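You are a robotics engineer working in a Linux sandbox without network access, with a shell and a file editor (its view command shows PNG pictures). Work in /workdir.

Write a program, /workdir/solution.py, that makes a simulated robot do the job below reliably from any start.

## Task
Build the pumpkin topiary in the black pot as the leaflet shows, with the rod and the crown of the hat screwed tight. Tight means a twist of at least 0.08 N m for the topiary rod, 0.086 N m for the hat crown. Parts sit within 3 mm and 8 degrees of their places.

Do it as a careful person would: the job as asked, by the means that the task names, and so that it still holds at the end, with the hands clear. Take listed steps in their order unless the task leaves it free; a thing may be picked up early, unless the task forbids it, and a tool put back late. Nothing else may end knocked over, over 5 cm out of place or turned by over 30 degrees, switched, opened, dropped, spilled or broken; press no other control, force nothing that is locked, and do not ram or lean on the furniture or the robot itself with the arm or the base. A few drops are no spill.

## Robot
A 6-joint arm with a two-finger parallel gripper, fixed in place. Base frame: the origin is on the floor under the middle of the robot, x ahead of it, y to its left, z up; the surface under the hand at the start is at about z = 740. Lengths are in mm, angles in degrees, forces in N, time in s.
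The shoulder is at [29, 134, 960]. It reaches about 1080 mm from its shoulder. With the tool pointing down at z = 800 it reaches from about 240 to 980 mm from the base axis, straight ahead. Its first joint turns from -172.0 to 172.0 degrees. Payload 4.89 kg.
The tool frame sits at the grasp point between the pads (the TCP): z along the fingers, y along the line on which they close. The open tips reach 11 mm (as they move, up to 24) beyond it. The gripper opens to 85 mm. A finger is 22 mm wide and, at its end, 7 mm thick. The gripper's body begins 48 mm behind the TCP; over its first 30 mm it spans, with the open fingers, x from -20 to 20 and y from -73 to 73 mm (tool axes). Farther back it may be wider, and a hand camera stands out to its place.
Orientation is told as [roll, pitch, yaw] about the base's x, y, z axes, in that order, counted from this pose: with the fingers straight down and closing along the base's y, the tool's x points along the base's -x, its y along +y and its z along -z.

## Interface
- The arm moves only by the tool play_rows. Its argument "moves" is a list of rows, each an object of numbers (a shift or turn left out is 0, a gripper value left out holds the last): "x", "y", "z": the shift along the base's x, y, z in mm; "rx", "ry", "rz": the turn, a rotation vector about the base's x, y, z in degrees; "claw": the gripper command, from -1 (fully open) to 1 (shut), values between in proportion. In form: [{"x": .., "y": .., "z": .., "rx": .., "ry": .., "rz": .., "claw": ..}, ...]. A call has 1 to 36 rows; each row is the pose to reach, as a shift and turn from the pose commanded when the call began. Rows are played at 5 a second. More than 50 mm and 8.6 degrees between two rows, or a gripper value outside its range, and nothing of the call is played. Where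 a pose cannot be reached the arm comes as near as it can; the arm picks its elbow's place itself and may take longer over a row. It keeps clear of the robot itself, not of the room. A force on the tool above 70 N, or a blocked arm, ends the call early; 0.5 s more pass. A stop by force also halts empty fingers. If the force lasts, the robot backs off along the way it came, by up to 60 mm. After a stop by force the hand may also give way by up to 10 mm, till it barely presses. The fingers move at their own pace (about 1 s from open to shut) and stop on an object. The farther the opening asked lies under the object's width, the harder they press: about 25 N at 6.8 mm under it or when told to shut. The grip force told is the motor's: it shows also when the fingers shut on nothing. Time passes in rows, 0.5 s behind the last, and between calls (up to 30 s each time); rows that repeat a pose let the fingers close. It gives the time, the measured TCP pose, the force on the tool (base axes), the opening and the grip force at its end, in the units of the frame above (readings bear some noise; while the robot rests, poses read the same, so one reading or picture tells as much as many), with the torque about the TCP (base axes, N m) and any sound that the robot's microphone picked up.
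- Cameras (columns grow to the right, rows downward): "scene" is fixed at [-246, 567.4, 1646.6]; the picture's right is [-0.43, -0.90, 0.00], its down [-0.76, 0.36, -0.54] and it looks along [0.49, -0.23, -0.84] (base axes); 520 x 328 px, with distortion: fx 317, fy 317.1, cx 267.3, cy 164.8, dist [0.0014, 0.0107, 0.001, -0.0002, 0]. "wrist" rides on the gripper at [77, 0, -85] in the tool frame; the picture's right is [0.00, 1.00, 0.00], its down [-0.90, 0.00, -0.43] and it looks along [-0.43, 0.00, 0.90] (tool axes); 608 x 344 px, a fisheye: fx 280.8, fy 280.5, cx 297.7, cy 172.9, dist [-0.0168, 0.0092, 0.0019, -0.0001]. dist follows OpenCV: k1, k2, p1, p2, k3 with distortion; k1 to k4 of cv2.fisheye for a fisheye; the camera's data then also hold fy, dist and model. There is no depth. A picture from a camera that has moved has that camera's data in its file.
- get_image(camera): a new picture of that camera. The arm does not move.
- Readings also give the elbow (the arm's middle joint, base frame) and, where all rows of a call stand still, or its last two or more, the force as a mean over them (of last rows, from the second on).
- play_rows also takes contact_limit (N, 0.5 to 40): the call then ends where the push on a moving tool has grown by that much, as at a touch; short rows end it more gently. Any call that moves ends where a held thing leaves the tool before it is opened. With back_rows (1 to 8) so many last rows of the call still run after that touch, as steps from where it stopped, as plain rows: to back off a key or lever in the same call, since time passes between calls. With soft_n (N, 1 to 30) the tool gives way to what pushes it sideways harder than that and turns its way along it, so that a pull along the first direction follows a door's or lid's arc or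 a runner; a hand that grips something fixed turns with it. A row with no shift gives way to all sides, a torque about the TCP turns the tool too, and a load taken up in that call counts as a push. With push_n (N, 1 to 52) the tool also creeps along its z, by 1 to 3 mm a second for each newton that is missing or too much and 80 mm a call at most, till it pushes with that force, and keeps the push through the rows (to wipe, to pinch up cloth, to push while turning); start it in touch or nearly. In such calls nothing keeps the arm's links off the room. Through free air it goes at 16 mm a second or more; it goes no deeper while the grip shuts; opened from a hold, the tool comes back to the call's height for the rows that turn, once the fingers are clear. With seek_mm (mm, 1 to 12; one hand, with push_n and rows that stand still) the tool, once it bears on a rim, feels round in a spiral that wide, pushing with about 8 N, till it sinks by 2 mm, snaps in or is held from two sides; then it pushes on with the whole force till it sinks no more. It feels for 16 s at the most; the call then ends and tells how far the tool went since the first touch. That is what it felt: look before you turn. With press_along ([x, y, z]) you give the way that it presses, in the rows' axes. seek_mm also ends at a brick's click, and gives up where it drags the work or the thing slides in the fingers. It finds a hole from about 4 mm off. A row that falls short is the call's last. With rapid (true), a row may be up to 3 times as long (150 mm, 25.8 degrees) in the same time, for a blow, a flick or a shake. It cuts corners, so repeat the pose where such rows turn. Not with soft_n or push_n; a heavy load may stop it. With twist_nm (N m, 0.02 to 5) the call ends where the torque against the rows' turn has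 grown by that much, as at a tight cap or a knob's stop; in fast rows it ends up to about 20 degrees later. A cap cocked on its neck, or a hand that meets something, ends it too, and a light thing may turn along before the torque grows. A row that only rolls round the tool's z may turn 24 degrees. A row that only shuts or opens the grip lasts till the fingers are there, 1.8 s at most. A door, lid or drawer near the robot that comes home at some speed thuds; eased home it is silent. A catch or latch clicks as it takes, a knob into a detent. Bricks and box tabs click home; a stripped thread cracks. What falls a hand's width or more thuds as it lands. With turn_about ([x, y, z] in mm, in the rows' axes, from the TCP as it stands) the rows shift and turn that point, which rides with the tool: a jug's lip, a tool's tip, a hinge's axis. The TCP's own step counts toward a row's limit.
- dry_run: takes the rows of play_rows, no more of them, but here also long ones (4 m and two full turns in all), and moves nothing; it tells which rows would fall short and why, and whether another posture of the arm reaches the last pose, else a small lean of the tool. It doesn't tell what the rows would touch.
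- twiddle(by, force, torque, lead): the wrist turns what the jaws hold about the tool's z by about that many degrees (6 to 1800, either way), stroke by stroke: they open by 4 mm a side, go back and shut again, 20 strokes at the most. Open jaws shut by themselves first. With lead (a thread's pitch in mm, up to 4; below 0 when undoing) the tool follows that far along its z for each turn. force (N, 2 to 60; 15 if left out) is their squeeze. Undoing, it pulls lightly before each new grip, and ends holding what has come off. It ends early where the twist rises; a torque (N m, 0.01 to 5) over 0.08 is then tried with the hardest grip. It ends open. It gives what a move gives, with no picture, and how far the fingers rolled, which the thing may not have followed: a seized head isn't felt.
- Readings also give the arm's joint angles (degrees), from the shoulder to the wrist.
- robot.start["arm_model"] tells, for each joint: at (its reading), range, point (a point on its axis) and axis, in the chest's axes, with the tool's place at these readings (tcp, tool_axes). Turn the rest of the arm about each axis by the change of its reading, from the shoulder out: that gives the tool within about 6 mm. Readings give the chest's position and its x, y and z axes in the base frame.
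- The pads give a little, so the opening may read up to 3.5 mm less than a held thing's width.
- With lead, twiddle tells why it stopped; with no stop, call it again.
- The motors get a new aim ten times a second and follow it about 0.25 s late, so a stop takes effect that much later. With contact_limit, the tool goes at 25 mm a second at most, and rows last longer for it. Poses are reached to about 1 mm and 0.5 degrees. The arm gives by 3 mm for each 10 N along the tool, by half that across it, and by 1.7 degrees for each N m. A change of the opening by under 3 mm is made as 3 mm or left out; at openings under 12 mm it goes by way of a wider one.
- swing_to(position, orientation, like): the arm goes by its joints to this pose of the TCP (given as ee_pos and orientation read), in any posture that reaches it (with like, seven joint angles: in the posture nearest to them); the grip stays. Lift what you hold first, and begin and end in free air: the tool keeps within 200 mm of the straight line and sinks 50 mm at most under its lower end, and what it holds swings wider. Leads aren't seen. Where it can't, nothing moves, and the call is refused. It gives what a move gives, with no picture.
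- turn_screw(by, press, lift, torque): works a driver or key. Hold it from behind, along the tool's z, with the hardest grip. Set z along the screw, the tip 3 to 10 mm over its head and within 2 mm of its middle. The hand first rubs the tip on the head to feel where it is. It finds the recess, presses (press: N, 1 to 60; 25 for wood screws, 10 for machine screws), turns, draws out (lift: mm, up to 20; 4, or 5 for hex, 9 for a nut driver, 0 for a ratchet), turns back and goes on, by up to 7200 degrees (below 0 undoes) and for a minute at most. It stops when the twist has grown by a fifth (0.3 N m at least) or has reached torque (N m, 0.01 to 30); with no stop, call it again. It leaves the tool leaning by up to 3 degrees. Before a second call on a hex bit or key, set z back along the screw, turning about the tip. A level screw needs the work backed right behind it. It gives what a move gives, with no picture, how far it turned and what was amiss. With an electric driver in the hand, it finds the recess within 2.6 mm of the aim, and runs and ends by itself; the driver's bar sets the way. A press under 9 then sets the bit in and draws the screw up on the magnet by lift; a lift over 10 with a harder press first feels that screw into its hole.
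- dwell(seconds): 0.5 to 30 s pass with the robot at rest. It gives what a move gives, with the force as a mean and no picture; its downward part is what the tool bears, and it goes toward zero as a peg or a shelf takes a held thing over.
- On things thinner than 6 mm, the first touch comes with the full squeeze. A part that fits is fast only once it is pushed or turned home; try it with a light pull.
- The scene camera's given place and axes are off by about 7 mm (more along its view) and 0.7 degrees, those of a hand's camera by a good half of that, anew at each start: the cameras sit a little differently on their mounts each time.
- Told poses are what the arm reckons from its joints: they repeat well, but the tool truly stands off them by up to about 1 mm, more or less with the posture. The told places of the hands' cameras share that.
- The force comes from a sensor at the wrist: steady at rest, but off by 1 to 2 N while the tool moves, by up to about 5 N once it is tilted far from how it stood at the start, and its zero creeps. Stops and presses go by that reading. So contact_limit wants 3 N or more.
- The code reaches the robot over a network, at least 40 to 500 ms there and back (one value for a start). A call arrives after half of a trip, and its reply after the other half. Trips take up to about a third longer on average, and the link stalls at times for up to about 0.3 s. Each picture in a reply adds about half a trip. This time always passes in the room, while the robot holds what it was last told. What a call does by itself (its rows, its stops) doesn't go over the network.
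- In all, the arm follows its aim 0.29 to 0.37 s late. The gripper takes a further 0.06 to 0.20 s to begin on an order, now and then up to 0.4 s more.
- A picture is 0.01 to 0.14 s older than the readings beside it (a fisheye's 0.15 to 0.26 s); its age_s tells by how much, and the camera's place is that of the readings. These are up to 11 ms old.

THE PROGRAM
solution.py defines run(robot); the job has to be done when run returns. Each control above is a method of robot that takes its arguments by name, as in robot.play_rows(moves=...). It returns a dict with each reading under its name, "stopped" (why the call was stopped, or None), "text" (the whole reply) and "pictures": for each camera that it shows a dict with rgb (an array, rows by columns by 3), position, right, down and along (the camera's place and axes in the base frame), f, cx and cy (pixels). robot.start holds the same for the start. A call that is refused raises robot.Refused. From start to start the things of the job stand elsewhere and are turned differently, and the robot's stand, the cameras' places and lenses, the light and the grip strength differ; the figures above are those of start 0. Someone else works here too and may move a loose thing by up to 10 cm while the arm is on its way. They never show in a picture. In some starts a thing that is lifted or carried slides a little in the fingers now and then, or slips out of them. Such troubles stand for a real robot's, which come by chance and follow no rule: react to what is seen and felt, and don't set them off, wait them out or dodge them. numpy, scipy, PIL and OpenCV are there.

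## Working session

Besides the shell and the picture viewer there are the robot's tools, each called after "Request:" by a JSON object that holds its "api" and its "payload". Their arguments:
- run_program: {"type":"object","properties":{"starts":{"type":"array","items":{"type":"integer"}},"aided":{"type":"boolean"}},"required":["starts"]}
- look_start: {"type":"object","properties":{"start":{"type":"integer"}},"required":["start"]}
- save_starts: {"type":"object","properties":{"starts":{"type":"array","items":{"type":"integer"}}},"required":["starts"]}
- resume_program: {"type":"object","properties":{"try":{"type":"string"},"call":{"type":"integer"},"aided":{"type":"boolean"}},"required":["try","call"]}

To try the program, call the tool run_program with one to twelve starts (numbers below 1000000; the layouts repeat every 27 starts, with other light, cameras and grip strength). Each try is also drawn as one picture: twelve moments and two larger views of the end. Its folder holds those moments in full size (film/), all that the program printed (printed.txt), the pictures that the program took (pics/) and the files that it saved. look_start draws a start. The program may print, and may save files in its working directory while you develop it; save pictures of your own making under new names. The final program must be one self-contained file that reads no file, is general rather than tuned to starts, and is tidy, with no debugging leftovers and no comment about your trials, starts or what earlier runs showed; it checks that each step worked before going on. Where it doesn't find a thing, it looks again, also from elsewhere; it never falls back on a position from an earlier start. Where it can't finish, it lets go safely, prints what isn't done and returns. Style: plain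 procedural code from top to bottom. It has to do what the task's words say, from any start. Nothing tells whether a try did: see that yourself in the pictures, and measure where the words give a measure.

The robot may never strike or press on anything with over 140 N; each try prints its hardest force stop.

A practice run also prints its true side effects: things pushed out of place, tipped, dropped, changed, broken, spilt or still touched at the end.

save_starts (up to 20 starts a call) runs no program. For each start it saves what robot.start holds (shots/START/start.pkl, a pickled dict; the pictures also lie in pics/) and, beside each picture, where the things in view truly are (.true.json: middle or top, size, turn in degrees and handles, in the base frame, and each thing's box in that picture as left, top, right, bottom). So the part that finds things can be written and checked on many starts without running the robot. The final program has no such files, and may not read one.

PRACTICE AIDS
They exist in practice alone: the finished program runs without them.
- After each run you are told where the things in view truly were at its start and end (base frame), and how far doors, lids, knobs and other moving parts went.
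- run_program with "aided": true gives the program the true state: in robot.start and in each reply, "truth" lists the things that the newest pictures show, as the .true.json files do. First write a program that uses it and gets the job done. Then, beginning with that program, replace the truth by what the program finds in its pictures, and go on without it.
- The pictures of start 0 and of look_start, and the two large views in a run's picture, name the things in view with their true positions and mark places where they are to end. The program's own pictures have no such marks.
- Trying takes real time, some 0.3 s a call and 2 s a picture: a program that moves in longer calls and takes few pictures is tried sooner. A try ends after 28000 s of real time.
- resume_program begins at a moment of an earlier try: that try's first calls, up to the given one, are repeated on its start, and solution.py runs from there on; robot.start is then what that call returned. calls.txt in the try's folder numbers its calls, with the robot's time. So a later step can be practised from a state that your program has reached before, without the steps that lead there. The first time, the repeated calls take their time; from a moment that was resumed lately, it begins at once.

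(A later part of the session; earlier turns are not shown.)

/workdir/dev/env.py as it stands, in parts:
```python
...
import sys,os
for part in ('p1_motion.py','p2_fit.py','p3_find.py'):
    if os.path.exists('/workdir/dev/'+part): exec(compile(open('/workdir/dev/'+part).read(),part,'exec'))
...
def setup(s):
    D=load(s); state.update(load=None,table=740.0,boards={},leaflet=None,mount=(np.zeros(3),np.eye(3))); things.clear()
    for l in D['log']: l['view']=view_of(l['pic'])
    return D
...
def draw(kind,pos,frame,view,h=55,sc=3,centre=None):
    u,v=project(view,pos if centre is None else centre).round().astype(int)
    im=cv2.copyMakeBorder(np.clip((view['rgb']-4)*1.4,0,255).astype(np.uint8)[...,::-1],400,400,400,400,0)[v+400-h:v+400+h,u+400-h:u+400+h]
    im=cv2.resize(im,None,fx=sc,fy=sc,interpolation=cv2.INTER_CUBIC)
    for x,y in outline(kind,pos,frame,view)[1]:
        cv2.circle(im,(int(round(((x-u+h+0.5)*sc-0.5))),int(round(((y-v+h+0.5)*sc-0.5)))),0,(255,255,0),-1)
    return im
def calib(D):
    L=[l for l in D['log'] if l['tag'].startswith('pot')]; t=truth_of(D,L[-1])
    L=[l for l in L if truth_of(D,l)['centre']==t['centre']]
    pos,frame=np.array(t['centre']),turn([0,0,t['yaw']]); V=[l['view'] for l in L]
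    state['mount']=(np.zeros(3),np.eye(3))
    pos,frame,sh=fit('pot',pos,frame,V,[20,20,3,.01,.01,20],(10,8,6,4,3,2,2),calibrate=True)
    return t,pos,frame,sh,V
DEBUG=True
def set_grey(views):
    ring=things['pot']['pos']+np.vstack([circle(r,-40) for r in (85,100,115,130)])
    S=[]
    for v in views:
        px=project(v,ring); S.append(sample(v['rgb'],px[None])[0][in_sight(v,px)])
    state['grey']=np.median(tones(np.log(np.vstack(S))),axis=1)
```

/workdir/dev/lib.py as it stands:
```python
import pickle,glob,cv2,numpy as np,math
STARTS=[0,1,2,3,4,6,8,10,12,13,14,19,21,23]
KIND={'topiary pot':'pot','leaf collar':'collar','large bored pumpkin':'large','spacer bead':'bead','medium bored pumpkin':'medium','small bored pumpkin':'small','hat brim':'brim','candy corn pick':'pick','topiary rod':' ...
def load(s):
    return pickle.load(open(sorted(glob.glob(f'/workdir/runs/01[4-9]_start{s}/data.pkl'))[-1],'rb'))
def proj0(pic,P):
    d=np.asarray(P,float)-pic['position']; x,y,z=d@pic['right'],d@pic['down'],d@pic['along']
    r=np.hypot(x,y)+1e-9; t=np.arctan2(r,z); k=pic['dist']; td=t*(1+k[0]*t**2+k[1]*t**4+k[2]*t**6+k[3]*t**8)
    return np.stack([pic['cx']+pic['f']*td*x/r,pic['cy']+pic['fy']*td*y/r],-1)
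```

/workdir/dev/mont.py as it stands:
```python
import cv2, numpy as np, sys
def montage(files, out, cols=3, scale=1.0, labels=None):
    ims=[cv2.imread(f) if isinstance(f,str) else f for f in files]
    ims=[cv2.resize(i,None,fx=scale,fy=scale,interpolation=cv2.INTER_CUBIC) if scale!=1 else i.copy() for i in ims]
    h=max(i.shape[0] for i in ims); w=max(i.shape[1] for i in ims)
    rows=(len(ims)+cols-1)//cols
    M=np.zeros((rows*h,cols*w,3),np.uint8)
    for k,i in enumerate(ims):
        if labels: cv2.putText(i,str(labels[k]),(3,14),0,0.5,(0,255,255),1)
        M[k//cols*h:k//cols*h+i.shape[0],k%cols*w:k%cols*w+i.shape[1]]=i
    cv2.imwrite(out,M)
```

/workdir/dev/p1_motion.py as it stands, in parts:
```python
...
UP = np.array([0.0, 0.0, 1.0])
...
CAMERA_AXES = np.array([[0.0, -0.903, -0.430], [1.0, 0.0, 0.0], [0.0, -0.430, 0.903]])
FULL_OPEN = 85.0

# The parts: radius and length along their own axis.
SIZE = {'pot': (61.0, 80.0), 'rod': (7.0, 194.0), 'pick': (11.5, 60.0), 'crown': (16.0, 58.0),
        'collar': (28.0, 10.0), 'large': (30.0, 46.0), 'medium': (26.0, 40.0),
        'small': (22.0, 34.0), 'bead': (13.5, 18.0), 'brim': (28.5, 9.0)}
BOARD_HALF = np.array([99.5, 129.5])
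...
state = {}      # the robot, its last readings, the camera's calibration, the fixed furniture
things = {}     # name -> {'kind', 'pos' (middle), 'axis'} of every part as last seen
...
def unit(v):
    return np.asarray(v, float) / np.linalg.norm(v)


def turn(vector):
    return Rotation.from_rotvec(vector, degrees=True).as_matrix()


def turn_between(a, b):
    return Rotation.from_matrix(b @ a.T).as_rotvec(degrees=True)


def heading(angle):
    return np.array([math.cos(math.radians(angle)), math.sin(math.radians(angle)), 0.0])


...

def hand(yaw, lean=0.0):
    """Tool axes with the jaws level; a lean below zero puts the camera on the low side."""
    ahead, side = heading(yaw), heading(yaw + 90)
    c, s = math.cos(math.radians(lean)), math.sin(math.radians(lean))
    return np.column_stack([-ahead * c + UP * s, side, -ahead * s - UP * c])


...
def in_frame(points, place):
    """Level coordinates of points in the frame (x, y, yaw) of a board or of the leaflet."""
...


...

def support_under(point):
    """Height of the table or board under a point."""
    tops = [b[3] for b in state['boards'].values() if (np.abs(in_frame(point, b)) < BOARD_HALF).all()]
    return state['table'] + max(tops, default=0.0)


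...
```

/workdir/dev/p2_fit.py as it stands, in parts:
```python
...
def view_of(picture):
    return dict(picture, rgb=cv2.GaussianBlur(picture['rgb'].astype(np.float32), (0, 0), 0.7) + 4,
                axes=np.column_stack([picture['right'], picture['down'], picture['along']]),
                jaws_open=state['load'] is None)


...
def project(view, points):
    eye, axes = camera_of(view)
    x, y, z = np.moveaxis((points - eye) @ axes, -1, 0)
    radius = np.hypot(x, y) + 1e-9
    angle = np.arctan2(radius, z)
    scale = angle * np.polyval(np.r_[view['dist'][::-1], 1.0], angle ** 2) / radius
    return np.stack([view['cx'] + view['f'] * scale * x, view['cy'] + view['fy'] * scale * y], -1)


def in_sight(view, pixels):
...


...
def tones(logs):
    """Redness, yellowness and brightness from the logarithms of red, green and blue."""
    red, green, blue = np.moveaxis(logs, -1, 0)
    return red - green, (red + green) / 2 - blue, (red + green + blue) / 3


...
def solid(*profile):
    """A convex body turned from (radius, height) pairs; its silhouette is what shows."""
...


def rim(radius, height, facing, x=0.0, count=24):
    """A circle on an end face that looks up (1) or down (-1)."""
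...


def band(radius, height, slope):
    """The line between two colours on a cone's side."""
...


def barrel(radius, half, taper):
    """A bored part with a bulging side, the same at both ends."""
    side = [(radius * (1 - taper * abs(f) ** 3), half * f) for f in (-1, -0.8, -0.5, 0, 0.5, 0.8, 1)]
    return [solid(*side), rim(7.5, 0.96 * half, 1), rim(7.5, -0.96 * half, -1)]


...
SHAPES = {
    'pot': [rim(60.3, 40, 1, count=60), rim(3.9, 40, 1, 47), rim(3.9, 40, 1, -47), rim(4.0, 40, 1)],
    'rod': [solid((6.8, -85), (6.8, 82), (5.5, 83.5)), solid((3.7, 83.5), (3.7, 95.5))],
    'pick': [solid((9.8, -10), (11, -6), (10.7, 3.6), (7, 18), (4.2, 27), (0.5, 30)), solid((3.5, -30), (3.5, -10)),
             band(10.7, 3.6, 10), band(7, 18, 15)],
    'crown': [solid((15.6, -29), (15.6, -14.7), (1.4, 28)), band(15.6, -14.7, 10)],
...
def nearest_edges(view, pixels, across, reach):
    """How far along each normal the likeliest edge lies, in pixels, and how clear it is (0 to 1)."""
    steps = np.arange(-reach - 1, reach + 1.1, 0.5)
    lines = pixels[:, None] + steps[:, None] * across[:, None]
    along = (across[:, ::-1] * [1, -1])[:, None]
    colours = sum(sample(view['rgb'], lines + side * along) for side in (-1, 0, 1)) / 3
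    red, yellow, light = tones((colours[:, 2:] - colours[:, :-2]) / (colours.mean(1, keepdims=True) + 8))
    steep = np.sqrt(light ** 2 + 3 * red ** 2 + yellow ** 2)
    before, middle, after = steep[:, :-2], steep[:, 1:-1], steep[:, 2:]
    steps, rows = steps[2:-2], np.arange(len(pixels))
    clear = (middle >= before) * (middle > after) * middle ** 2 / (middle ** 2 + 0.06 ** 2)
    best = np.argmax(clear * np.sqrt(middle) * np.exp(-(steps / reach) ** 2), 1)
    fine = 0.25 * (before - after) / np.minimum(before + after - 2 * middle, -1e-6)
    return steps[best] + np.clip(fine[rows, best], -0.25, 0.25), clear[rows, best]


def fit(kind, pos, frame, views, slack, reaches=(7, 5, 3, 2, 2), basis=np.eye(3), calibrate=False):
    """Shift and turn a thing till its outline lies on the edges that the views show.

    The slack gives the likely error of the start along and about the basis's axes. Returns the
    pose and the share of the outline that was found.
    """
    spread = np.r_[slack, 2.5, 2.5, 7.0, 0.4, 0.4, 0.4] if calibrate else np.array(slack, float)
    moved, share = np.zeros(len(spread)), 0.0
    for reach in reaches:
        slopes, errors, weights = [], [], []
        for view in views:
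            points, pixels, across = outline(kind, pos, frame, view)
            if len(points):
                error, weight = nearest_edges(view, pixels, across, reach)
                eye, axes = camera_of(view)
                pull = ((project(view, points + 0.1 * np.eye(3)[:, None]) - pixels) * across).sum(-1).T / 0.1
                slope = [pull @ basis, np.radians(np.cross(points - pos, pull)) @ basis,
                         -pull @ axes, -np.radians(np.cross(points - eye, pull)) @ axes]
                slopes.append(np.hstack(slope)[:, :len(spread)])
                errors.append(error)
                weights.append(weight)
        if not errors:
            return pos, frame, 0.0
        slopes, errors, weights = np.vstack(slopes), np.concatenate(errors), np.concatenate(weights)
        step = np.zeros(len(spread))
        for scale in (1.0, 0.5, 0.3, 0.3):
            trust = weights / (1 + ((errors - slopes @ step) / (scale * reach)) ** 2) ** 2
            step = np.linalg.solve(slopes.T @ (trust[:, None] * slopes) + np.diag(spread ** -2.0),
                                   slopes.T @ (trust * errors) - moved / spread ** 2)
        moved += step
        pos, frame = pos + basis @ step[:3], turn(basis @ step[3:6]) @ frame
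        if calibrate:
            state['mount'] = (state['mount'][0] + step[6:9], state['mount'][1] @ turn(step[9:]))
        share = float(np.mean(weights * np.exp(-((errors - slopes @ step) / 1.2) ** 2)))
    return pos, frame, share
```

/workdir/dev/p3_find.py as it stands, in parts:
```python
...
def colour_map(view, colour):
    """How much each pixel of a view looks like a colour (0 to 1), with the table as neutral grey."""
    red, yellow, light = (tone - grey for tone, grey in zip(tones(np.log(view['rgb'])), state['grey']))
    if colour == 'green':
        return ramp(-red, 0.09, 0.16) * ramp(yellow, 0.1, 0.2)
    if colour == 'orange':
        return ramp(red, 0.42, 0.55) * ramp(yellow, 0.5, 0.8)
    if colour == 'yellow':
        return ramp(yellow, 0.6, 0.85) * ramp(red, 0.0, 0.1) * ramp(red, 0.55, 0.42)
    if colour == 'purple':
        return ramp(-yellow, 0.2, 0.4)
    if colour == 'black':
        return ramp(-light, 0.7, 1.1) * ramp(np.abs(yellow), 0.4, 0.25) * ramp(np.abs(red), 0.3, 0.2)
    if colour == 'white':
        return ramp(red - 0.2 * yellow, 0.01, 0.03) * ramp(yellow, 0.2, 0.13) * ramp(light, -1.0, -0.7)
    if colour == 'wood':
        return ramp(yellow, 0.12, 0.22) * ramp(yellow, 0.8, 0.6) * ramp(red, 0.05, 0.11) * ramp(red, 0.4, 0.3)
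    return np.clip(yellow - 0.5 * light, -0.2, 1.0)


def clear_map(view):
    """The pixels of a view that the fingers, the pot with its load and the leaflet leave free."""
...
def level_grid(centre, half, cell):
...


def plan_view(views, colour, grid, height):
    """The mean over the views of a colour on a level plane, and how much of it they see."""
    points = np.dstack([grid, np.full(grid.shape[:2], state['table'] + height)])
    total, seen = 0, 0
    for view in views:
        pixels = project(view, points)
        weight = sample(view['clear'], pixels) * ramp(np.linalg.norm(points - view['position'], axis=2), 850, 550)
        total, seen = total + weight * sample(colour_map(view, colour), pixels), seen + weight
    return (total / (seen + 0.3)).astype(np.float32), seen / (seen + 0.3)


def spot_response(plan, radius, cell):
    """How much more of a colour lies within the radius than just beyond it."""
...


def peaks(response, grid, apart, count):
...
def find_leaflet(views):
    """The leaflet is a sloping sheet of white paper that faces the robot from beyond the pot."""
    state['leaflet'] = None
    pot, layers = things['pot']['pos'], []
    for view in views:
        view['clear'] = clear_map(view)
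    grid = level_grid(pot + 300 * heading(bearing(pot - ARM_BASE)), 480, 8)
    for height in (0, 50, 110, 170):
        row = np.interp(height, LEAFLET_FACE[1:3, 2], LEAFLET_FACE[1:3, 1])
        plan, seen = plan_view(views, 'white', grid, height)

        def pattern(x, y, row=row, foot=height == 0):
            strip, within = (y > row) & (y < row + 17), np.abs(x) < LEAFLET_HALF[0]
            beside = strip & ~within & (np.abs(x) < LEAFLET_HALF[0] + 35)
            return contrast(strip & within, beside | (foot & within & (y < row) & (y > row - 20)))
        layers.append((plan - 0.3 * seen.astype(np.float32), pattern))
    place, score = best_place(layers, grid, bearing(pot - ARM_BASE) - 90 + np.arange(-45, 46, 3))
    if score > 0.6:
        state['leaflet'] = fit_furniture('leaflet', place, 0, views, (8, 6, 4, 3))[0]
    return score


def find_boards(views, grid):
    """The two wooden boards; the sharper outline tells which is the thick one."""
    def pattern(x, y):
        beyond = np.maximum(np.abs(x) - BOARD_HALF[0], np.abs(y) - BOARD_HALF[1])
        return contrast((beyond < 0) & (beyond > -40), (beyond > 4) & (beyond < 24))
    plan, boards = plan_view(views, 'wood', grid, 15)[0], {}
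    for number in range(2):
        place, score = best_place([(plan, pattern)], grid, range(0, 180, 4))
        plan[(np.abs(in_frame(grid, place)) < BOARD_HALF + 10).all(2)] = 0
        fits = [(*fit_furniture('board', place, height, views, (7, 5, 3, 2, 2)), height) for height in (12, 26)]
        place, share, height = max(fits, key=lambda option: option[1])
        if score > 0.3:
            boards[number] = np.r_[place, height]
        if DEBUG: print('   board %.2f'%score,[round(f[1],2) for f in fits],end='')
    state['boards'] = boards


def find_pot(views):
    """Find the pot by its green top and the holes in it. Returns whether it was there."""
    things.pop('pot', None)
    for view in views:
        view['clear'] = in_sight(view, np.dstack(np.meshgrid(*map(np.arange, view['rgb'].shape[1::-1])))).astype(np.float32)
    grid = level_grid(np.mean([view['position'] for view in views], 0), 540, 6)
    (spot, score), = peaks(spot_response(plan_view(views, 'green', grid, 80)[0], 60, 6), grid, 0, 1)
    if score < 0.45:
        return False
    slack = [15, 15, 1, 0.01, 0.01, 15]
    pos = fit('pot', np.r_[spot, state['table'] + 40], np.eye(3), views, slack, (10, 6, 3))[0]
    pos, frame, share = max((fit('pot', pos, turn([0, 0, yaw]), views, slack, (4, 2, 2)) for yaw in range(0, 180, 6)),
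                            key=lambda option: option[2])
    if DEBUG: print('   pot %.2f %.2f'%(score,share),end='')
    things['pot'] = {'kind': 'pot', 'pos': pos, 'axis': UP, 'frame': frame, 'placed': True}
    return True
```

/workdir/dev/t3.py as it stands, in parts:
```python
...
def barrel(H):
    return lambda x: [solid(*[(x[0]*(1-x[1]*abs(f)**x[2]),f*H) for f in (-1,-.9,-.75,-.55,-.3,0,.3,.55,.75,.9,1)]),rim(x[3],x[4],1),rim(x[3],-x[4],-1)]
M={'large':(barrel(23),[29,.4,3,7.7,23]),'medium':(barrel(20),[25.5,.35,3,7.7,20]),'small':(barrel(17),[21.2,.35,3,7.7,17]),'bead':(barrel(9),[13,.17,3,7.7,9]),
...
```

```bash
cd /workdir/dev; python - <<'E'
s=open('p2_fit.py').read()
s=s.replace("""    return dict(picture, rgb=cv2.GaussianBlur(picture['rgb'].astype(np.float32), (0, 0), 0.7) + 4,
""","""    light = (picture['rgb'].astype(np.float32) + 4) ** GAMMA
    return dict(picture, rgb=cv2.GaussianBlur(light, (0, 0), 0.7),
""")
s=s.replace("np.moveaxis(logs, -1, 0)","np.moveaxis(logs, -1, 0) / GAMMA")
s=s.replace("(colours.mean(1, keepdims=True) + 8))","(colours.mean(1, keepdims=True) + 600))")
open('p2_fit.py','w').write(s)
s=open('p1_motion.py').read()
s=s.replace("FULL_OPEN = 85.0\n","FULL_OPEN = 85.0\nGAMMA = 2.2\n")
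open('p1_motion.py','w').write(s)
s=open('env.py').read()
s=s.replace("(view['rgb']-4)*1.4","(view['rgb']**(1/2.2)-4)*1.4")
open('env.py','w').write(s)
s=open('t3.py').read()
s=s.replace("rim(x[3],x[4],1),rim(x[3],-x[4],-1)]","rim(x[3],H,1),rim(x[3],-H,-1)]").replace("f*H) for f in (-1,-.9,-.75,-.55,-.3,0,.3,.55,.75,.9,1)]","f*x[4]) for f in (-1,-.8,-.5,0,.5,.8,1)]").replace("abs(f)**x[2]","abs(f)**3")
open('t3.py','w').write(s)
E
(python t3.py large,medium,small,bead,collar > o1.txt &  python t3.py brim,crown,rod,pick > o2.txt; wait); cat o1.txt o2.txt | grep -v start
```

```text
large [28.6   0.36  3.    8.1  22.7 ] share 0.702 err mean [ 0.01 -0.15  0.32] sd [0.37 0.51 0.45] tilt err [0.9 1.7 2.2]
medium [25.5   0.33  5.    7.9  19.7 ] share 0.581 err mean [ 0.13 -0.18 -0.17] sd [0.56 0.33 0.44] tilt err [0.8 1.  1. ]
small [21.2   0.24  3.    8.1  17.1 ] share 0.779 err mean [ 0.16 -0.21  0.03] sd [0.42 0.57 0.17] tilt err [0.8 1.1 1.3]
bead [13.1   0.12  3.6   7.9   8.7 ] share 0.765 err mean [ 0.09 -0.05 -0.15] sd [0.38 0.59 0.21] tilt err [1.  2.7 3. ]
collar [28.2  4.8  7.7  5. ] share 0.581 err mean [ 0.04 -0.21 -0.26] sd [0.49 0.37 0.35] tilt err [0.4 0.8 1.1]
brim [28.4  3.7  8.2  4.4] share 0.815 err mean [-0.08 -0.2  -0.18] sd [0.49 0.37 0.38] tilt err [0.3 0.7 0.9]
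crown [ 16.  -14.8   1.2  29.8] share 0.884 err mean [ 0.2  -0.22 -0.36] sd [0.37 0.48 0.2 ] tilt err [0.1 0.3 0.3]
rod [  7.  -73.8  82.2   4.5  84.2   4.   95.4] share 0.702 err mean [-0.22 -0.22 -0.85] sd [0.46 0.59 0.19] tilt err [0.1 0.3 0.4]
pick [10.5 11.1 10.8  3.   6.8 18.   3.6  0. ] share 0.717 err mean [-0.1  -0.39  0.2 ] sd [0.96 0.88 0.39] tilt err [0.4 0.9 1.1]
```

```bash
cd /workdir/dev; python - <<'E'
s=open('p2_fit.py').read()
s=s.replace("rim(7.5, 0.96 * half, 1), rim(7.5, -0.96 * half, -1)","rim(8, half, 1), rim(8, -half, -1)")
i=s.index("    'rod': [solid"); j=s.index("    'board'")
s=s[:i]+'''    'rod': [solid((7, -85), (7, 81.5), (4.5, 84)), solid((4, 84), (4, 95))],
    'pick': [solid((10.5, -10), (11.2, -6), (10.8, 3), (6.8, 18), (3.6, 27), (0.3, 30)), solid((3.5, -30), (3.5, -10)),
             band(10.8, 3, 10), band(6.8, 18, 15)],
    'crown': [solid((16, -29), (16, -15), (1.2, 29.5)), band(16, -15, 10)],
    'collar': barrel(28.2, 4.9, 0), 'brim': barrel(28.4, 4.2, 0), 'bead': barrel(13.1, 8.8, 0.13),
    'large': barrel(28.6, 22.8, 0.36), 'medium': barrel(25.5, 19.8, 0.33), 'small': barrel(21.2, 17, 0.25),
'''+s[j:]
open('p2_fit.py','w').write(s)
s=open('p1_motion.py').read()
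s=s.replace('''def support_under(point):
    """Height of the table or board under a point."""
    tops = [b[3] for b in state['boards'].values() if (np.abs(in_frame(point, b)) < BOARD_HALF).all()]
    return state['table'] + max(tops, default=0.0)
''','''def support_under(points):
    """Height of the table or board under points."""
    return state['table'] + sum(board[3] * (np.abs(in_frame(points, board)) < BOARD_HALF).all(-1)
                                for board in state['boards'].values())
''')
s=s.replace('''def hand(yaw''','''def direction(around, tilt):
    return heading(around) * math.sin(math.radians(tilt)) + UP * math.cos(math.radians(tilt))


def frame_along(axis):
    x = unit(np.cross([0.01, 1.0, 0.02], axis))
    return np.column_stack([x, np.cross(axis, x), axis])


def hand(yaw''')
open('p1_motion.py','w').write(s)
s=open('p3_find.py').read()
s=s.replace("np.full(grid.shape[:2], state['table'] + height)","np.zeros(grid.shape[:2]) + height")
s=s.replace("plan_view(views, 'white', grid, height)","plan_view(views, 'white', grid, state['table'] + height)").replace("grid, 15)","grid, state['table'] + 15)").replace("grid, 80)","grid, state['table'] + 80)")
s=s.replace("slack = [15, 15, 1, 0.01, 0.01, 15]","slack = [15, 15, 0.01, 0.01, 0.01, 15]")
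s=s.replace("""    red, yellow, light = (tone - grey for tone, grey in zip(tones(np.log(view['rgb'])), state['grey']))
""","""    red, yellow, light = (tone - grey for tone, grey in zip(view['tones'], state['grey']))
""")
s+='''

# How parts look: the colour that is sought, the radius of its spot, and the least share of each colour.
LOOKS = {'large': ('orange', 29, {'orange': 0.6}), 'small': ('purple', 21, {'purple': 0.6}),
         'collar': ('green', 27, {'green': 0.6}), 'brim': ('black', 28, {'black': 0.6}),
         'crown': ('black', 14, {'black': 0.3, 'orange': 0.03}), 'pick': ('orange', 9, {'orange': 0.12, 'yellow': 0.1}),
         'bead': ('yellow', 13, {'yellow': 0.45}), 'medium': ('white', 25, {'white': 0.4})}


def resting_poses(kind, spot):
    """The ways in which a part may rest with its coloured spot at a place, as (middle, axis)."""
    radius, length = SIZE[kind]
    floor = np.r_[spot[:2], support_under(spot)]
    if kind == 'pick':
        lying = [direction(a, 104) for a in range(0, 360, 24)]
        return [(floor + 10 * UP, UP)] + [(floor + 8.8 * UP - 10 * axis, axis) for axis in lying]
    if kind == 'crown':
        return [(floor + 29 * UP, UP)] + [(floor + 13 * UP, direction(a, 102)) for a in range(0, 360, 24)]
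    rings = ((0, 360), (22, 60)) if length < radius else ((0, 360), (24, 60), (48, 36), (72, 30), (92, 30))
    edge = state['table'] + 6 if length < radius else floor[2]
    return [(np.r_[spot[:2], floor[2] + length / 2 if tilt == 0 else edge + min(radius, length / 2 + 8)], direction(a, tilt))
            for tilt, step in rings for a in range(0, 360, step)]


def colour_match(kind, pos, frame, views):
    """How well the colours within a part's silhouette suit it (0 to 1)."""
    matches = []
    for colour, least in LOOKS[kind][2].items():
        shares = []
        for view in views:
            inside = np.zeros(view['rgb'].shape[:2], np.uint8)
            corners = project(view, pos + SHAPES[kind][0][0] @ frame.T)
            cv2.fillConvexPoly(inside, cv2.convexHull(corners.round().astype(np.int32)), 1)
            shares.append((colour_map(view, colour) * inside).sum() / max(inside.sum(), 1))
        matches.append(min(1.0, np.mean(shares) / least))
    return min(matches)


def identify(kind, spot, views):
    """The pose of a part near a spot that explains the views best, with a score (0 to 1)."""
    views = [view for view in views if in_sight(view, project(view, np.r_[spot[:2], support_under(spot) + 15]))]
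    views = sorted(views, key=lambda view: np.linalg.norm(view['position'][:2] - spot[:2]))[:5]
    if len(views) < 2:
        return None, 0.0
    slack = [6, 6, 4, 15, 15, 15]
    rough = sorted((fit(kind, pos, frame_along(axis), views, slack, (6, 3)) for pos, axis in resting_poses(kind, spot)),
                   key=lambda option: -option[2])
    pos, frame, share = max((fit(kind, pos, frame, views, slack, (4, 3, 2, 2)) for pos, frame, _ in rough[:4]),
                            key=lambda option: option[2])
    axis = -frame[:, 2] if frame[2, 2] < 0 and kind not in ('pick', 'crown') else frame[:, 2]
    return {'kind': kind, 'pos': pos, 'axis': axis}, share * colour_match(kind, pos, frame, views)


def spots(kind, views, grid, count):
    """The places where the views show most of a part's colour in a spot of its size."""
    colour, radius, _ = LOOKS[kind]
    rise = {'pick': 14, 'crown': 24}.get(kind, SIZE[kind][1] / 2 + 3)
    plan = plan_view(views, colour, grid, support_under(grid) + rise)[0]
    return peaks(spot_response(plan, radius, grid[0, 1, 0] - grid[0, 0, 0]), grid, radius + 12, count)
'''
open('p3_find.py','w').write(s)
s=open('p2_fit.py').read()
s=s.replace("""    light = (picture['rgb'].astype(np.float32) + 4) ** GAMMA
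    return dict(picture, rgb=cv2.GaussianBlur(light, (0, 0), 0.7),
""","""    light = cv2.GaussianBlur((picture['rgb'].astype(np.float32) + 4) ** GAMMA, (0, 0), 0.7)
    return dict(picture, rgb=light, tones=tones(np.log(light)),
""")
open('p2_fit.py','w').write(s)
E
cat > t6.py <<'E'
from env import *
import time
DEBUG=False
for s in [int(a) for a in sys.argv[1].split(',')]:
    D=setup(s); calib(D); V=[l['view'] for l in D['log'] if l['tag'] in('survey','leaf')]
    state['grey']=np.array([0,0.08,4.9]); t0=time.time()
    find_pot(V); set_grey(V); find_leaflet(V)
    for v in V: v['clear']=clear_map(v)
    grid=level_grid(things['pot']['pos'],600,4); find_boards(V,grid)
    out=[]
    for k in LOOKS:
        o=k+':'
        for sp,r in spots(k,V,grid,4 if k in('pick','bead') else 3):
            d=min(np.linalg.norm(t['pos'][:2]-sp) for t in D['things'].values() if t['kind']==k)
            if r<0.1 and d>20: continue
            th,sc=identify(k,sp,V)
            e=min(np.linalg.norm(t['pos']-th['pos']) for t in D['things'].values() if t['kind']==k) if th else -1
            o+=' %s%.2f/%.2f'%('*' if d<20 else '',r,sc)+('(%.0f)'%e if d<20 else '')
        out.append(o)
    print(s,' '.join(out),'%.0fs'%(time.time()-t0),flush=True)
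E
(python t6.py 0,1,2,3,4,6,8 > o1.txt &  python t6.py 10,12,13,14,19,21,23 > o2.txt; wait); cat o1.txt o2.txt
```

```text
   pot 0.89 0.58   board 0.83 [0.39, 0.6]   board 0.75 [0.58, 0.27]0 large: *0.84/0.80(1) small: *0.89/0.79(5) collar: *0.91/0.78(3) brim: *0.90/0.71(3) 0.52/0.00 0.51/0.00 crown: *0.76/0.75(5) 0.54/0.00 0.52/0.00 pick: 0.43/0.09 0.39/0.01 0.38/0.07 *0.32/0.36(5) bead: 0.55/0.52 *0.50/0.57(1) *0.38/0.52(2) medium: *0.77/0.58(3) 0.70/0.58 0.51/0.25 5s
   pot 0.77 0.78   board 0.80 [0.28, 0.75]   board 0.80 [0.73, 0.21]1 large: *0.85/0.76(1) small: *0.89/0.76(1) collar: *0.84/0.69(1) brim: *0.84/0.66(2) 0.54/0.00 0.50/0.00 crown: *0.78/0.78(1) 0.54/0.00 0.53/0.00 pick: *0.52/0.67(1) 0.42/0.00 *0.42/0.61(1) 0.38/0.00 bead: *0.68/0.72(1) 0.66/0.52 0.62/0.44 *0.52/0.62(1) medium: *0.71/0.49(2) 0.70/0.55 0.43/0.17 5s
   pot 0.87 0.56   board 0.79 [0.62, 0.26]   board 0.78 [0.34, 0.56]2 large: *0.88/0.78(2) small: *0.87/0.76(4) collar: *0.82/0.71(4) 0.17/0.17 0.15/0.05 brim: *0.78/0.63(1) 0.56/0.00 0.53/0.00 crown: *0.70/0.81(5) 0.54/0.00 0.48/0.00 pick: 0.43/0.07 *0.40/0.47(4) 0.39/0.03 0.39/0.07 bead: *0.74/0.62(4) *0.73/0.71(1) 0.70/0.43 0.50/0.35 medium: 0.69/0.57 *0.66/0.37(1) 0.36/0.16 6s
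   pot 0.75 0.52   board 0.80 [0.4, 0.58]   board 0.71 [0.54, 0.25]3 large: *0.88/0.75(2) small: *0.88/0.81(5) collar: *0.88/0.73(4) brim: *0.78/0.72(4) 0.53/0.00 0.31/0.00 crown: *0.74/0.79(5) 0.45/0.00 0.40/0.00 pick: *0.42/0.64(4) 0.42/0.01 0.40/0.02 0.37/0.00 bead: 0.72/0.62 *0.57/0.69(3) *0.41/0.53(3) medium: 0.70/0.44 *0.62/0.53(4) 0.54/0.25 5s
   pot 0.90 0.61   board 0.80 [0.33, 0.59]   board 0.74 [0.62, 0.27]4 large: *0.83/0.82(2) small: *0.88/0.80(4) collar: *0.78/0.74(4) brim: *0.81/0.69(2) 0.52/0.00 0.41/0.00 crown: *0.74/0.83(4) 0.53/0.00 0.48/0.00 pick: *0.47/0.47(4) 0.39/0.03 0.37/0.07 *0.35/0.70(4) bead: *0.78/0.70(1) *0.78/0.69(1) 0.71/0.55 0.57/0.36 medium: 0.68/0.61 *0.55/0.54(4) 0.40/0.28 5s
   pot 0.91 0.53   board 0.73 [0.28, 0.58]   board 0.70 [0.51, 0.27]6 large: *0.87/0.76(3) small: *0.88/0.74(5) collar: *0.81/0.65(5) brim: *0.85/0.65(6) 0.46/0.00 0.40/0.00 crown: *0.77/0.76(5) 0.57/0.00 0.54/0.00 pick: *0.51/0.59(3) 0.40/0.02 0.38/0.04 0.38/0.01 bead: *0.77/0.56(5) 0.62/0.54 *0.43/0.47(4) 0.17/0.13 medium: *0.86/0.46(4) 0.68/0.56 0.37/0.24 6s
   pot 0.84 0.48   board 0.83 [0.35, 0.49]   board 0.77 [0.45, 0.2]8 large: *0.84/0.77(5) small: *0.87/0.68(6) collar: *0.88/0.73(5) brim: *0.84/0.63(5) 0.53/0.00 0.50/0.00 crown: *0.75/0.62(6) 0.52/0.00 0.46/0.00 pick: 0.44/0.04 0.40/0.00 0.40/0.05 *0.38/0.57(3) bead: 0.65/0.55 *0.56/0.64(5) *0.51/0.64(3) 0.11/0.08 medium: *0.75/0.48(5) 0.71/0.54 0.46/0.30 5s
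   pot 0.92 0.71   board 0.79 [0.32, 0.68]   board 0.70 [0.67, 0.28]10 large: *0.85/0.82(2) 0.14/0.21 small: *0.90/0.82(3) collar: *0.52/0.80(3) brim: *0.69/0.72(4) 0.52/0.00 0.37/0.00 crown: *0.84/0.83(3) 0.49/0.00 0.48/0.00 pick: *0.63/0.69(3) 0.43/0.03 0.40/0.07 0.38/0.04 bead: *0.70/0.75(3) 0.70/0.68 *0.65/0.58(2) 0.20/0.14 medium: *0.72/0.55(2) 0.65/0.61 0.47/0.30 7s
   pot 0.91 0.56   board 0.82 [0.32, 0.62]   board 0.68 [0.5, 0.23]12 large: *0.85/0.70(2) small: *0.88/0.72(4) collar: *0.84/0.72(3) brim: *0.82/0.65(2) 0.51/0.00 0.38/0.00 crown: *0.79/0.69(3) 0.51/0.00 0.48/0.00 pick: *0.45/0.61(2) *0.41/0.62(2) 0.40/0.07 0.39/0.01 bead: 0.64/0.37 *0.62/0.60(2) 0.57/0.35 *0.54/0.49(2) medium: *0.81/0.36(1) 0.76/0.55 0.45/0.20 6s
   pot 0.86 0.51   board 0.80 [0.32, 0.55]   board 0.72 [0.52, 0.22]13 large: *0.85/0.77(4) 0.10/0.19 small: *0.87/0.72(4) collar: *0.82/0.72(4) brim: *0.87/0.71(4) 0.51/0.00 0.43/0.00 crown: *0.73/0.73(4) 0.53/0.00 0.51/0.00 pick: *0.47/0.62(4) 0.42/0.02 0.38/0.00 0.36/0.00 bead: *0.70/0.70(3) 0.62/0.00 0.61/0.50 *0.57/0.71(3) medium: 0.73/0.52 *0.72/0.61(4) 0.47/0.31 5s
   pot 0.83 0.52   board 0.82 [0.34, 0.59]   board 0.71 [0.58, 0.28]14 large: *0.86/0.81(4) small: *0.87/0.81(5) collar: *0.88/0.75(4) brim: *0.85/0.73(4) 0.53/0.00 0.50/0.00 crown: *0.79/0.80(5) 0.52/0.00 0.50/0.00 pick: *0.43/0.65(3) 0.41/0.05 0.41/0.09 0.39/0.01 bead: *0.70/0.70(4) 0.68/0.59 *0.51/0.79(4) 0.14/0.09 medium: *0.72/0.60(5) 0.71/0.58 0.47/0.27 6s
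   pot 0.90 0.64   board 0.78 [0.31, 0.67]   board 0.69 [0.53, 0.24]19 large: *0.79/0.74(1) small: *0.89/0.75(2) collar: *0.86/0.62(2) 0.24/0.08 0.23/0.20 brim: *0.74/0.62(2) 0.47/0.00 0.38/0.00 crown: *0.81/0.79(2) 0.52/0.00 0.50/0.00 pick: 0.45/0.03 *0.44/0.71(2) 0.35/0.03 0.34/0.00 bead: *0.70/0.70(2) 0.65/0.65 *0.64/0.48(1) 0.59/0.35 medium: *0.78/0.47(3) 0.73/0.56 0.51/0.26 6s
   pot 0.89 0.66   board 0.78 [0.29, 0.69]   board 0.65 [0.64, 0.25]21 large: *0.89/0.85(2) small: *0.88/0.84(3) collar: *0.82/0.81(3) brim: *0.83/0.81(3) 0.52/0.00 0.37/0.00 crown: *0.79/0.84(4) 0.49/0.00 0.49/0.00 pick: *0.55/0.72(1) 0.41/0.03 *0.38/0.68(3) 0.38/0.03 bead: 0.72/0.65 *0.69/0.74(3) 0.68/0.50 *0.57/0.80(2) medium: 0.69/0.60 *0.66/0.65(3) 0.42/0.34 6s
   pot 0.92 0.69   board 0.77 [0.29, 0.7]   board 0.71 [0.62, 0.22]23 large: *0.79/0.77(1) 0.14/0.26 small: *0.89/0.80(2) collar: *0.87/0.76(1) brim: *0.85/0.71(2) 0.38/0.00 0.34/0.00 crown: *0.82/0.80(2) 0.58/0.00 0.51/0.00 pick: *0.44/0.67(1) 0.42/0.02 0.41/0.04 0.33/0.01 bead: 0.74/0.49 *0.71/0.73(1) 0.71/0.51 *0.67/0.70(1) medium: *0.69/0.52(3) 0.57/0.65 0.46/0.18 6s
```

```bash
cd /workdir/dev; cat > t7.py <<'E'
from env import *
for s in STARTS:
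    D=setup(s); t,pos,fr,sh,V=calib(D); m0=state['mount']
    S=[l['view'] for l in D['log'][:5]]
    if s==21: continue
    out=[]
    for sc in (0.985,0.99,0.995,1.0,1.005,1.01,1.015):
        VV=[dict(v,f=v['f']*sc,fy=v['fy']*sc) for v in V+S]
        state['mount']=m0
        p,f,sh=fit('pot',pos,fr,VV,[20,20,3,.01,.01,20],(5,4,3,2,2),calibrate=True); out.append('%.3f(%.1f)'%(sh,p[2]-780))
    state['mount']=m0
    per=[(fit('pot',pos,fr,[v],[20,20,.01,.01,.01,20],(5,4,2,2))[0]-pos)[:2] for v in S[1:4]]
    print(s,*out,*per)
E
python t7.py
```

```text
0 0.786(-0.5) 0.822(-0.4) 0.830(-0.2) 0.813(-0.1) 0.773(0.1) 0.723(-0.0) 0.690(-0.1) [-0.   -0.51] [-0.11  0.7 ] [-1.47  2.53]
1 0.771(0.2) 0.804(0.2) 0.823(0.2) 0.826(0.3) 0.807(0.4) 0.780(0.5) 0.741(0.4) [1.4  0.25] [ 0.92 -0.22] [-0.11  0.39]
2 0.727(-0.6) 0.780(-0.6) 0.805(-0.5) 0.793(-0.4) 0.757(-0.2) 0.701(-0.4) 0.655(-0.5) [0.93 0.21] [0.42 0.6 ] [-1.77  1.76]
3 0.811(-0.2) 0.832(-0.2) 0.832(-0.1) 0.815(-0.0) 0.785(0.1) 0.747(0.1) 0.711(-0.1) [ 1.02 -2.42] [ 1.02 -0.1 ] [1.67 2.64]
4 0.762(-0.5) 0.814(-0.3) 0.827(-0.1) 0.796(-0.1) 0.730(-0.1) 0.684(-0.2) 0.656(-0.3) [ 0.27 -0.63] [-0.2   0.12] [-2.04  0.7 ]
6 0.705(-0.5) 0.779(-0.5) 0.813(-0.6) 0.790(-0.4) 0.719(-0.5) 0.674(-0.6) 0.643(-0.7) [ 0.86 -2.16] [1.16 0.16] [0.35 1.17]
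8 0.818(-1.0) 0.834(-0.9) 0.839(-0.9) 0.820(-0.7) 0.790(-0.7) 0.754(-0.7) 0.722(-0.7) [ 2.01 -2.44] [ 1.72 -0.13] [0.69 2.73]
10 0.692(-0.0) 0.768(-0.5) 0.839(-0.4) 0.841(-0.4) 0.773(-0.3) 0.712(-0.4) 0.665(-0.7) [0.16 0.18] [-0.12  0.44] [-2.11  0.47]
12 0.713(-1.0) 0.769(-0.8) 0.792(-0.6) 0.770(-0.5) 0.706(-0.4) 0.662(-0.7) 0.632(-0.7) [ 0.8  -1.85] [ 0.52 -0.51] [-0.4   1.01]
13 0.723(-1.3) 0.782(-1.3) 0.808(-1.3) 0.796(-1.2) 0.747(-1.2) 0.686(-1.3) 0.646(-1.4) [ 1.8  -0.25] [ 0.5  -0.14] [-1.22 -0.4 ]
14 0.787(-0.4) 0.823(-0.4) 0.838(-0.3) 0.830(-0.2) 0.802(0.0) 0.760(0.1) 0.717(0.1) [ 2.63 -0.07] [0.77 1.2 ] [-1.45  1.96]
19 0.663(0.7) 0.735(0.6) 0.773(0.7) 0.744(0.8) 0.669(0.7) 0.630(0.6) 0.601(0.5) [ 0.89 -1.7 ] [ 0.39 -0.09] [-0.82  0.29]
23 0.706(-0.3) 0.781(-0.4) 0.819(-0.3) 0.801(-0.1) 0.735(-0.0) 0.670(-0.3) 0.648(-0.4) [-0.45 -0.96] [-0.25 -0.16] [-0.67  1.03]
```

```bash
cd /workdir/dev; python - <<'E'
s=open('p2_fit.py').read()
s=s.replace("scale = angle * np.polyval(","scale = state['mount'][2] * angle * np.polyval(")
s=s.replace("2.5, 2.5, 7.0, 0.4, 0.4, 0.4]","2.5, 2.5, 7.0, 0.4, 0.4, 0.4, 0.01]")
s=s.replace("""-pull @ axes, -np.radians(np.cross(points - eye, pull)) @ axes]""","""-pull @ axes, -np.radians(np.cross(points - eye, pull)) @ axes,
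                         ((pixels - [view['cx'], view['cy']]) * across).sum(1, keepdims=True)]""")
s=s.replace("""            state['mount'] = (state['mount'][0] + step[6:9], state['mount'][1] @ turn(step[9:]))
""","""            offset, tilt, zoom = state['mount']
            state['mount'] = (offset + step[6:9], tilt @ turn(step[9:12]), zoom + step[12])
""")
open('p2_fit.py','w').write(s)
s=open('env.py').read()
s=s.replace("(np.zeros(3),np.eye(3))","(np.zeros(3),np.eye(3),1.0)")
s=s.replace("""    return t,pos,frame,sh,V""","""    S=[l['view'] for l in D['log'] if l['tag'] in('survey','leaf') and any(x['centre']==t['centre'] for x in l['truth'])]
    pos,frame,sh=fit('pot',pos,frame,V+S,[20,20,3,.01,.01,20],(4,3,2,2,2),calibrate=True)
    return t,pos,frame,sh,V""")
open('env.py','w').write(s)
E
cat > t1.py <<'E'
from env import *
for s in STARTS:
    D=setup(s); t,pos,frame,sh,V=calib(D); S=[l['view'] for l in D['log'][1:4]]
    per=[fit('pot',pos,frame,[v],[20,20,.01,.01,.01,20],(3,2,2))[0]-pos for v in V+S]
    print(s,len(V),'err',pos-t['centre'],'share %.2f'%sh,'mount',state['mount'][0],turn_between(np.eye(3),state['mount'][1]),'%.4f'%state['mount'][2],'per-view',np.linalg.norm(per,axis=1))
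E
python t1.py
```

```text
0 7 err [ 0.24 -0.03 -0.25] share 0.83 mount [-1.06  0.19 -2.1 ] [-0.2  -0.06 -0.18] 0.9943 per-view [0.19 0.21 0.22 0.29 0.25 0.4  0.41 0.28 0.13 0.07]
1 7 err [-1.19 -0.58  0.27] share 0.83 mount [-0.36  3.54 14.49] [0.01 0.1  0.  ] 0.9983 per-view [0.05 0.15 0.1  0.29 0.08 0.18 0.06 0.31 0.72 0.09]
2 7 err [-0.04  0.57 -0.47] share 0.81 mount [-1.06  2.42  2.32] [-0.14 -0.   -0.13] 0.9965 per-view [0.15 0.35 0.13 0.05 0.23 0.2  0.15 0.23 0.47 0.26]
3 7 err [ 0.25 -0.12 -0.15] share 0.83 mount [ 1.13  1.02 -0.12] [-0.15 -0.2   0.27] 0.9928 per-view [0.09 0.15 0.14 0.17 0.31 0.44 0.11 0.54 0.36 0.41]
4 7 err [-0.14 -1.24 -0.16] share 0.83 mount [ 2.54  0.95 -7.67] [-0.28 -0.    0.22] 0.9944 per-view [0.06 0.03 0.1  0.13 0.21 0.11 0.25 0.41 0.21 0.41]
6 7 err [-0.14 -0.03 -0.58] share 0.81 mount [ 1.03  0.96 -0.58] [0.07 0.58 0.49] 0.9958 per-view [0.19 0.25 0.04 0.09 0.18 0.57 0.03 0.36 0.46 0.1 ]
8 7 err [ 0.05  0.27 -0.9 ] share 0.84 mount [-0.94  2.75 -1.96] [-0.09  0.13  0.07] 0.9928 per-view [0.05 0.17 0.18 0.14 0.1  0.2  0.25 0.57 0.4  0.26]
10 6 err [ 0.09  0.48 -0.53] share 0.85 mount [-1.31  0.79  6.48] [ 0.04 -0.23 -0.08] 0.9977 per-view [0.1  0.14 0.08 0.15 0.19 0.15 0.36 0.22 0.43]
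12 7 err [ 0.06  0.34 -0.64] share 0.79 mount [ 3.17 -2.65 -2.03] [0.15 0.37 0.11] 0.9954 per-view [0.17 0.31 0.23 0.14 0.13 0.14 0.18 0.47 0.52 0.24]
13 7 err [-0.03  0.65 -1.24] share 0.81 mount [3.7  3.32 9.88] [-0.    0.46 -0.1 ] 0.9962 per-view [0.12 0.17 0.06 0.13 0.24 0.19 0.13 0.66 0.51 0.26]
14 7 err [-0.61  0.64 -0.27] share 0.84 mount [-1.09  3.97  4.8 ] [ 0.04 -0.03 -0.59] 0.9962 per-view [0.14 0.23 0.22 0.11 0.26 0.13 0.38 0.56 0.12 0.4 ]
19 7 err [0.06 1.25 0.74] share 0.77 mount [ 1.15 -2.2   8.14] [-0.29 -0.1   0.08] 0.9959 per-view [0.16 0.1  0.15 0.09 0.13 0.08 0.1  0.55 0.4  0.35]
21 7 err [-0.08  1.01 -0.06] share 0.85 mount [1.14 3.8  4.96] [-0.11 -0.12 -0.07] 0.9973 per-view [0.13 0.08 0.29 0.09 0.32 0.11 0.13 0.46 0.13 0.19]
23 7 err [ 0.3   0.01 -0.2 ] share 0.82 mount [-0.73 -1.36  3.75] [-0.45  0.02 -0.04] 0.9966 per-view [0.13 0.05 0.08 0.16 0.17 0.07 0.14 0.28 0.22 0.31]
```

```bash
cd /workdir/runs; for d in 006_start8 008_start8; do echo "=== $d"; sed -n '/^def run/,$p' $d/solution.py | cut -c1-220; tail -22 $d/printed.txt | cut -c1-420; done
```

```text
=== 006_start8
def run(robot):
    begin(robot)
    P=dict(small=(501,221,783),crown=(439,163,795),pick1=(511,93,776),pick2=(648,60,751),rod=(625,206,930))
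    for n,c in P.items():
        az=azim(c)
        for k,(yaw,t,d) in enumerate([(az,25.5,165 if n=='rod' else 150),(az-60,-28,150)]):
            R=hand(yaw,t); p=look(c,R,d)
            if n=='crown': p[2]+=15
            r=over(p,R); shot('%s_%d'%(n,k))
    # rod
    c=np.array([625,206,910.]); R=hand(azim(c),0)
    grip(40); over(c,R); shot('rod_pre'); show('grip',grip(0,6)); shot('rod_held')
    show('lift',move(c+[0,0,40],step=8)); shot('rod_lift'); show('d',robot.dwell(seconds=1))
    move(c+[0,0,150]); shot('rod_up'); shot('rod_up_s','scene')
    t=np.array([363,326,820+166+10.]); R=hand(azim(t),0)
    jmove([t[0],t[1],1060],R); move(t,hold=2); shot('rod_above')
    show('touch',move(t-[0,0,30],step=2,contact_limit=4)); shot('rod_touch')
    for i in range(3):
        r=note(robot.twiddle(by=1800,force=25,torque=0.12,lead=1.25)); show('tw',r); shot('rod_tw%d'%i)
        print([t for t in shot('s','scene')['truth'] if t['name'] in('topiary rod','topiary pot')])
    move(S['p']+[0,0,60],claw=-1)
grip 97.4 [624.7, 205.3, 910.2] [-0.4, 0.3, 20.3] F [0.4, -0.6, 0.9] T [0.07, 0.06, -0.01] w 14.1 26.8 None []
lift 100.0 [624.6, 206.2, 949.5] [-0.4, 0.3, 20.3] F [-0.1, -0.4, 0.1] T [0.05, -0.02, -0.02] w 14.1 26.6 None []
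d 102.5 [624.5, 206.2, 949.3] [-0.4, 0.3, 20.3] F [0.0, -0.6, -0.2] T [0.07, 0.0, -0.01] w 14.1 26.9 None []
!! stopped in row 7: the force on the tool changed by as much as was asked; the commanded pose now lies on the row's line, as far along as the tool got ["stopped in row 7: the force on the tool changed by as much as was asked; the commanded pose now lies on the row's line, as far along as the tool got"]
touch 112.6 [363.3, 326.5, 986.3] [0.4, -0.1, 46.8] F [0.3, -0.3, 1.1] T [0.03, 0.05, 0.01] w 14.1 26.8 stopped in row 7: the force on the tool changed by as much as was asked; the commanded pose now lies on the row's line, as far along as the tool got []
tw 177.5 [364.0, 326.8, 982.2] [0.1, 0.1, -123.5] F [0.4, -0.3, 0.5] T [0.03, 0.05, -0.01] w 21.6 0.1 None []
[{'name': 'topiary pot', 'centre': [363.0, 326.0, 780.0], 'size': [121.0, 122.0, 80.0], 'yaw': 93.0, 'tilt': 0, 'foot_top_z': [740.0, 820.0]}, {'name': 'topiary rod', 'centre': [363.0, 326.0, 912.0], 'size': [14.0, 14.0, 194.0], 'yaw': -9.0, 'tilt': 0, 'foot_top_z': [815.0, 1009.0]}]
tw 240.6 [363.6, 326.3, 980.2] [0.3, -0.6, -123.4] F [0.3, -0.7, 0.1] T [0.1, 0.03, -0.02] w 21.6 0.1 None []
[{'name': 'topiary pot', 'centre': [363.0, 326.0, 780.0], 'size': [121.0, 122.0, 80.0], 'yaw': 93.0, 'tilt': 0, 'foot_top_z': [740.0, 820.0]}, {'name': 'topiary rod', 'centre': [363.0, 326.0, 909.0], 'size': [14.0, 14.0, 194.0], 'yaw': 172.0, 'tilt': 0, 'foot_top_z': [812.0, 1006.0]}]
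tw 278.1 [364.1, 326.1, 980.1] [-0.1, -0.1, 26.4] F [0.4, -1.1, 1.1] T [0.16, 0.04, -0.01] w 21.6 0.0 the twist at the wrist rose to the torque asked for []
[{'name': 'topiary pot', 'centre': [363.0, 326.0, 780.0], 'size': [121.0, 122.0, 80.0], 'yaw': 90.0, 'tilt': 0, 'foot_top_z': [740.0, 820.0]}, {'name': 'topiary rod', 'centre': [363.0, 326.0, 908.0], 'size': [14.0, 14.0, 194.0], 'yaw': -76.0, 'tilt': 0, 'foot_top_z': [811.0, 1005.0]}]
=== 008_start8
def run(robot):
    begin(robot)
    P=robot.start['pictures']['scene']; c=P['position']
    for k,(d,g) in enumerate(((330,85),(330,30))):
        a=unit(P['along']+P['down']*-0.25)
        t=c+a*d
        # tool y along the line of sight
        y=a if k==0 else unit(np.cross(a,UP)); z=unit(-UP+y*(y@UP)); 
        if k==1: z=unit(-UP+a*(a@UP))
        R=np.c_[np.cross(y,z),y,z]
        if np.abs(ik(t+z*70,R)[5])>150: R=R@rot([0,0,180])
        print(ik(t+z*70,R))
        grip(g); jmove(t+z*70,R,hold=2); shot('hand%d'%k,'scene')
    jmove([500,400,1080],hand(42),hold=2)
    out=[]
    for z in (775,900,1070):
      for t in (-42,0,45):
        for dy in range(-150,151,30):
            poses=[(np.array([500,400,1080.]),hand(42+dy*f,t*f)) for f in (0.5,1)]
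            poses+=[(np.array([60+r*math.cos(.74),r*math.sin(.74),z]),hand(42+dy,t)) for r in range(600,239,-12)]
            rows=[dict(zip(('x','y','z','rx','ry','rz'),map(float,np.r_[p-S['p'],rotvec(R@S['R'].T)]))) for p,R in poses]
            r=robot.dry_run(moves=rows)
            out.append((z,t,dy,poses,r))
    pickle.dump(out,open('dry.pkl','wb'))
[80.26151718  7.69018645 75.66569385 94.19283285 64.29289087 23.81248758]
[ 80.26151718   7.69018645  75.66569385  94.19283285  64.29289087
 -66.18751242]
```

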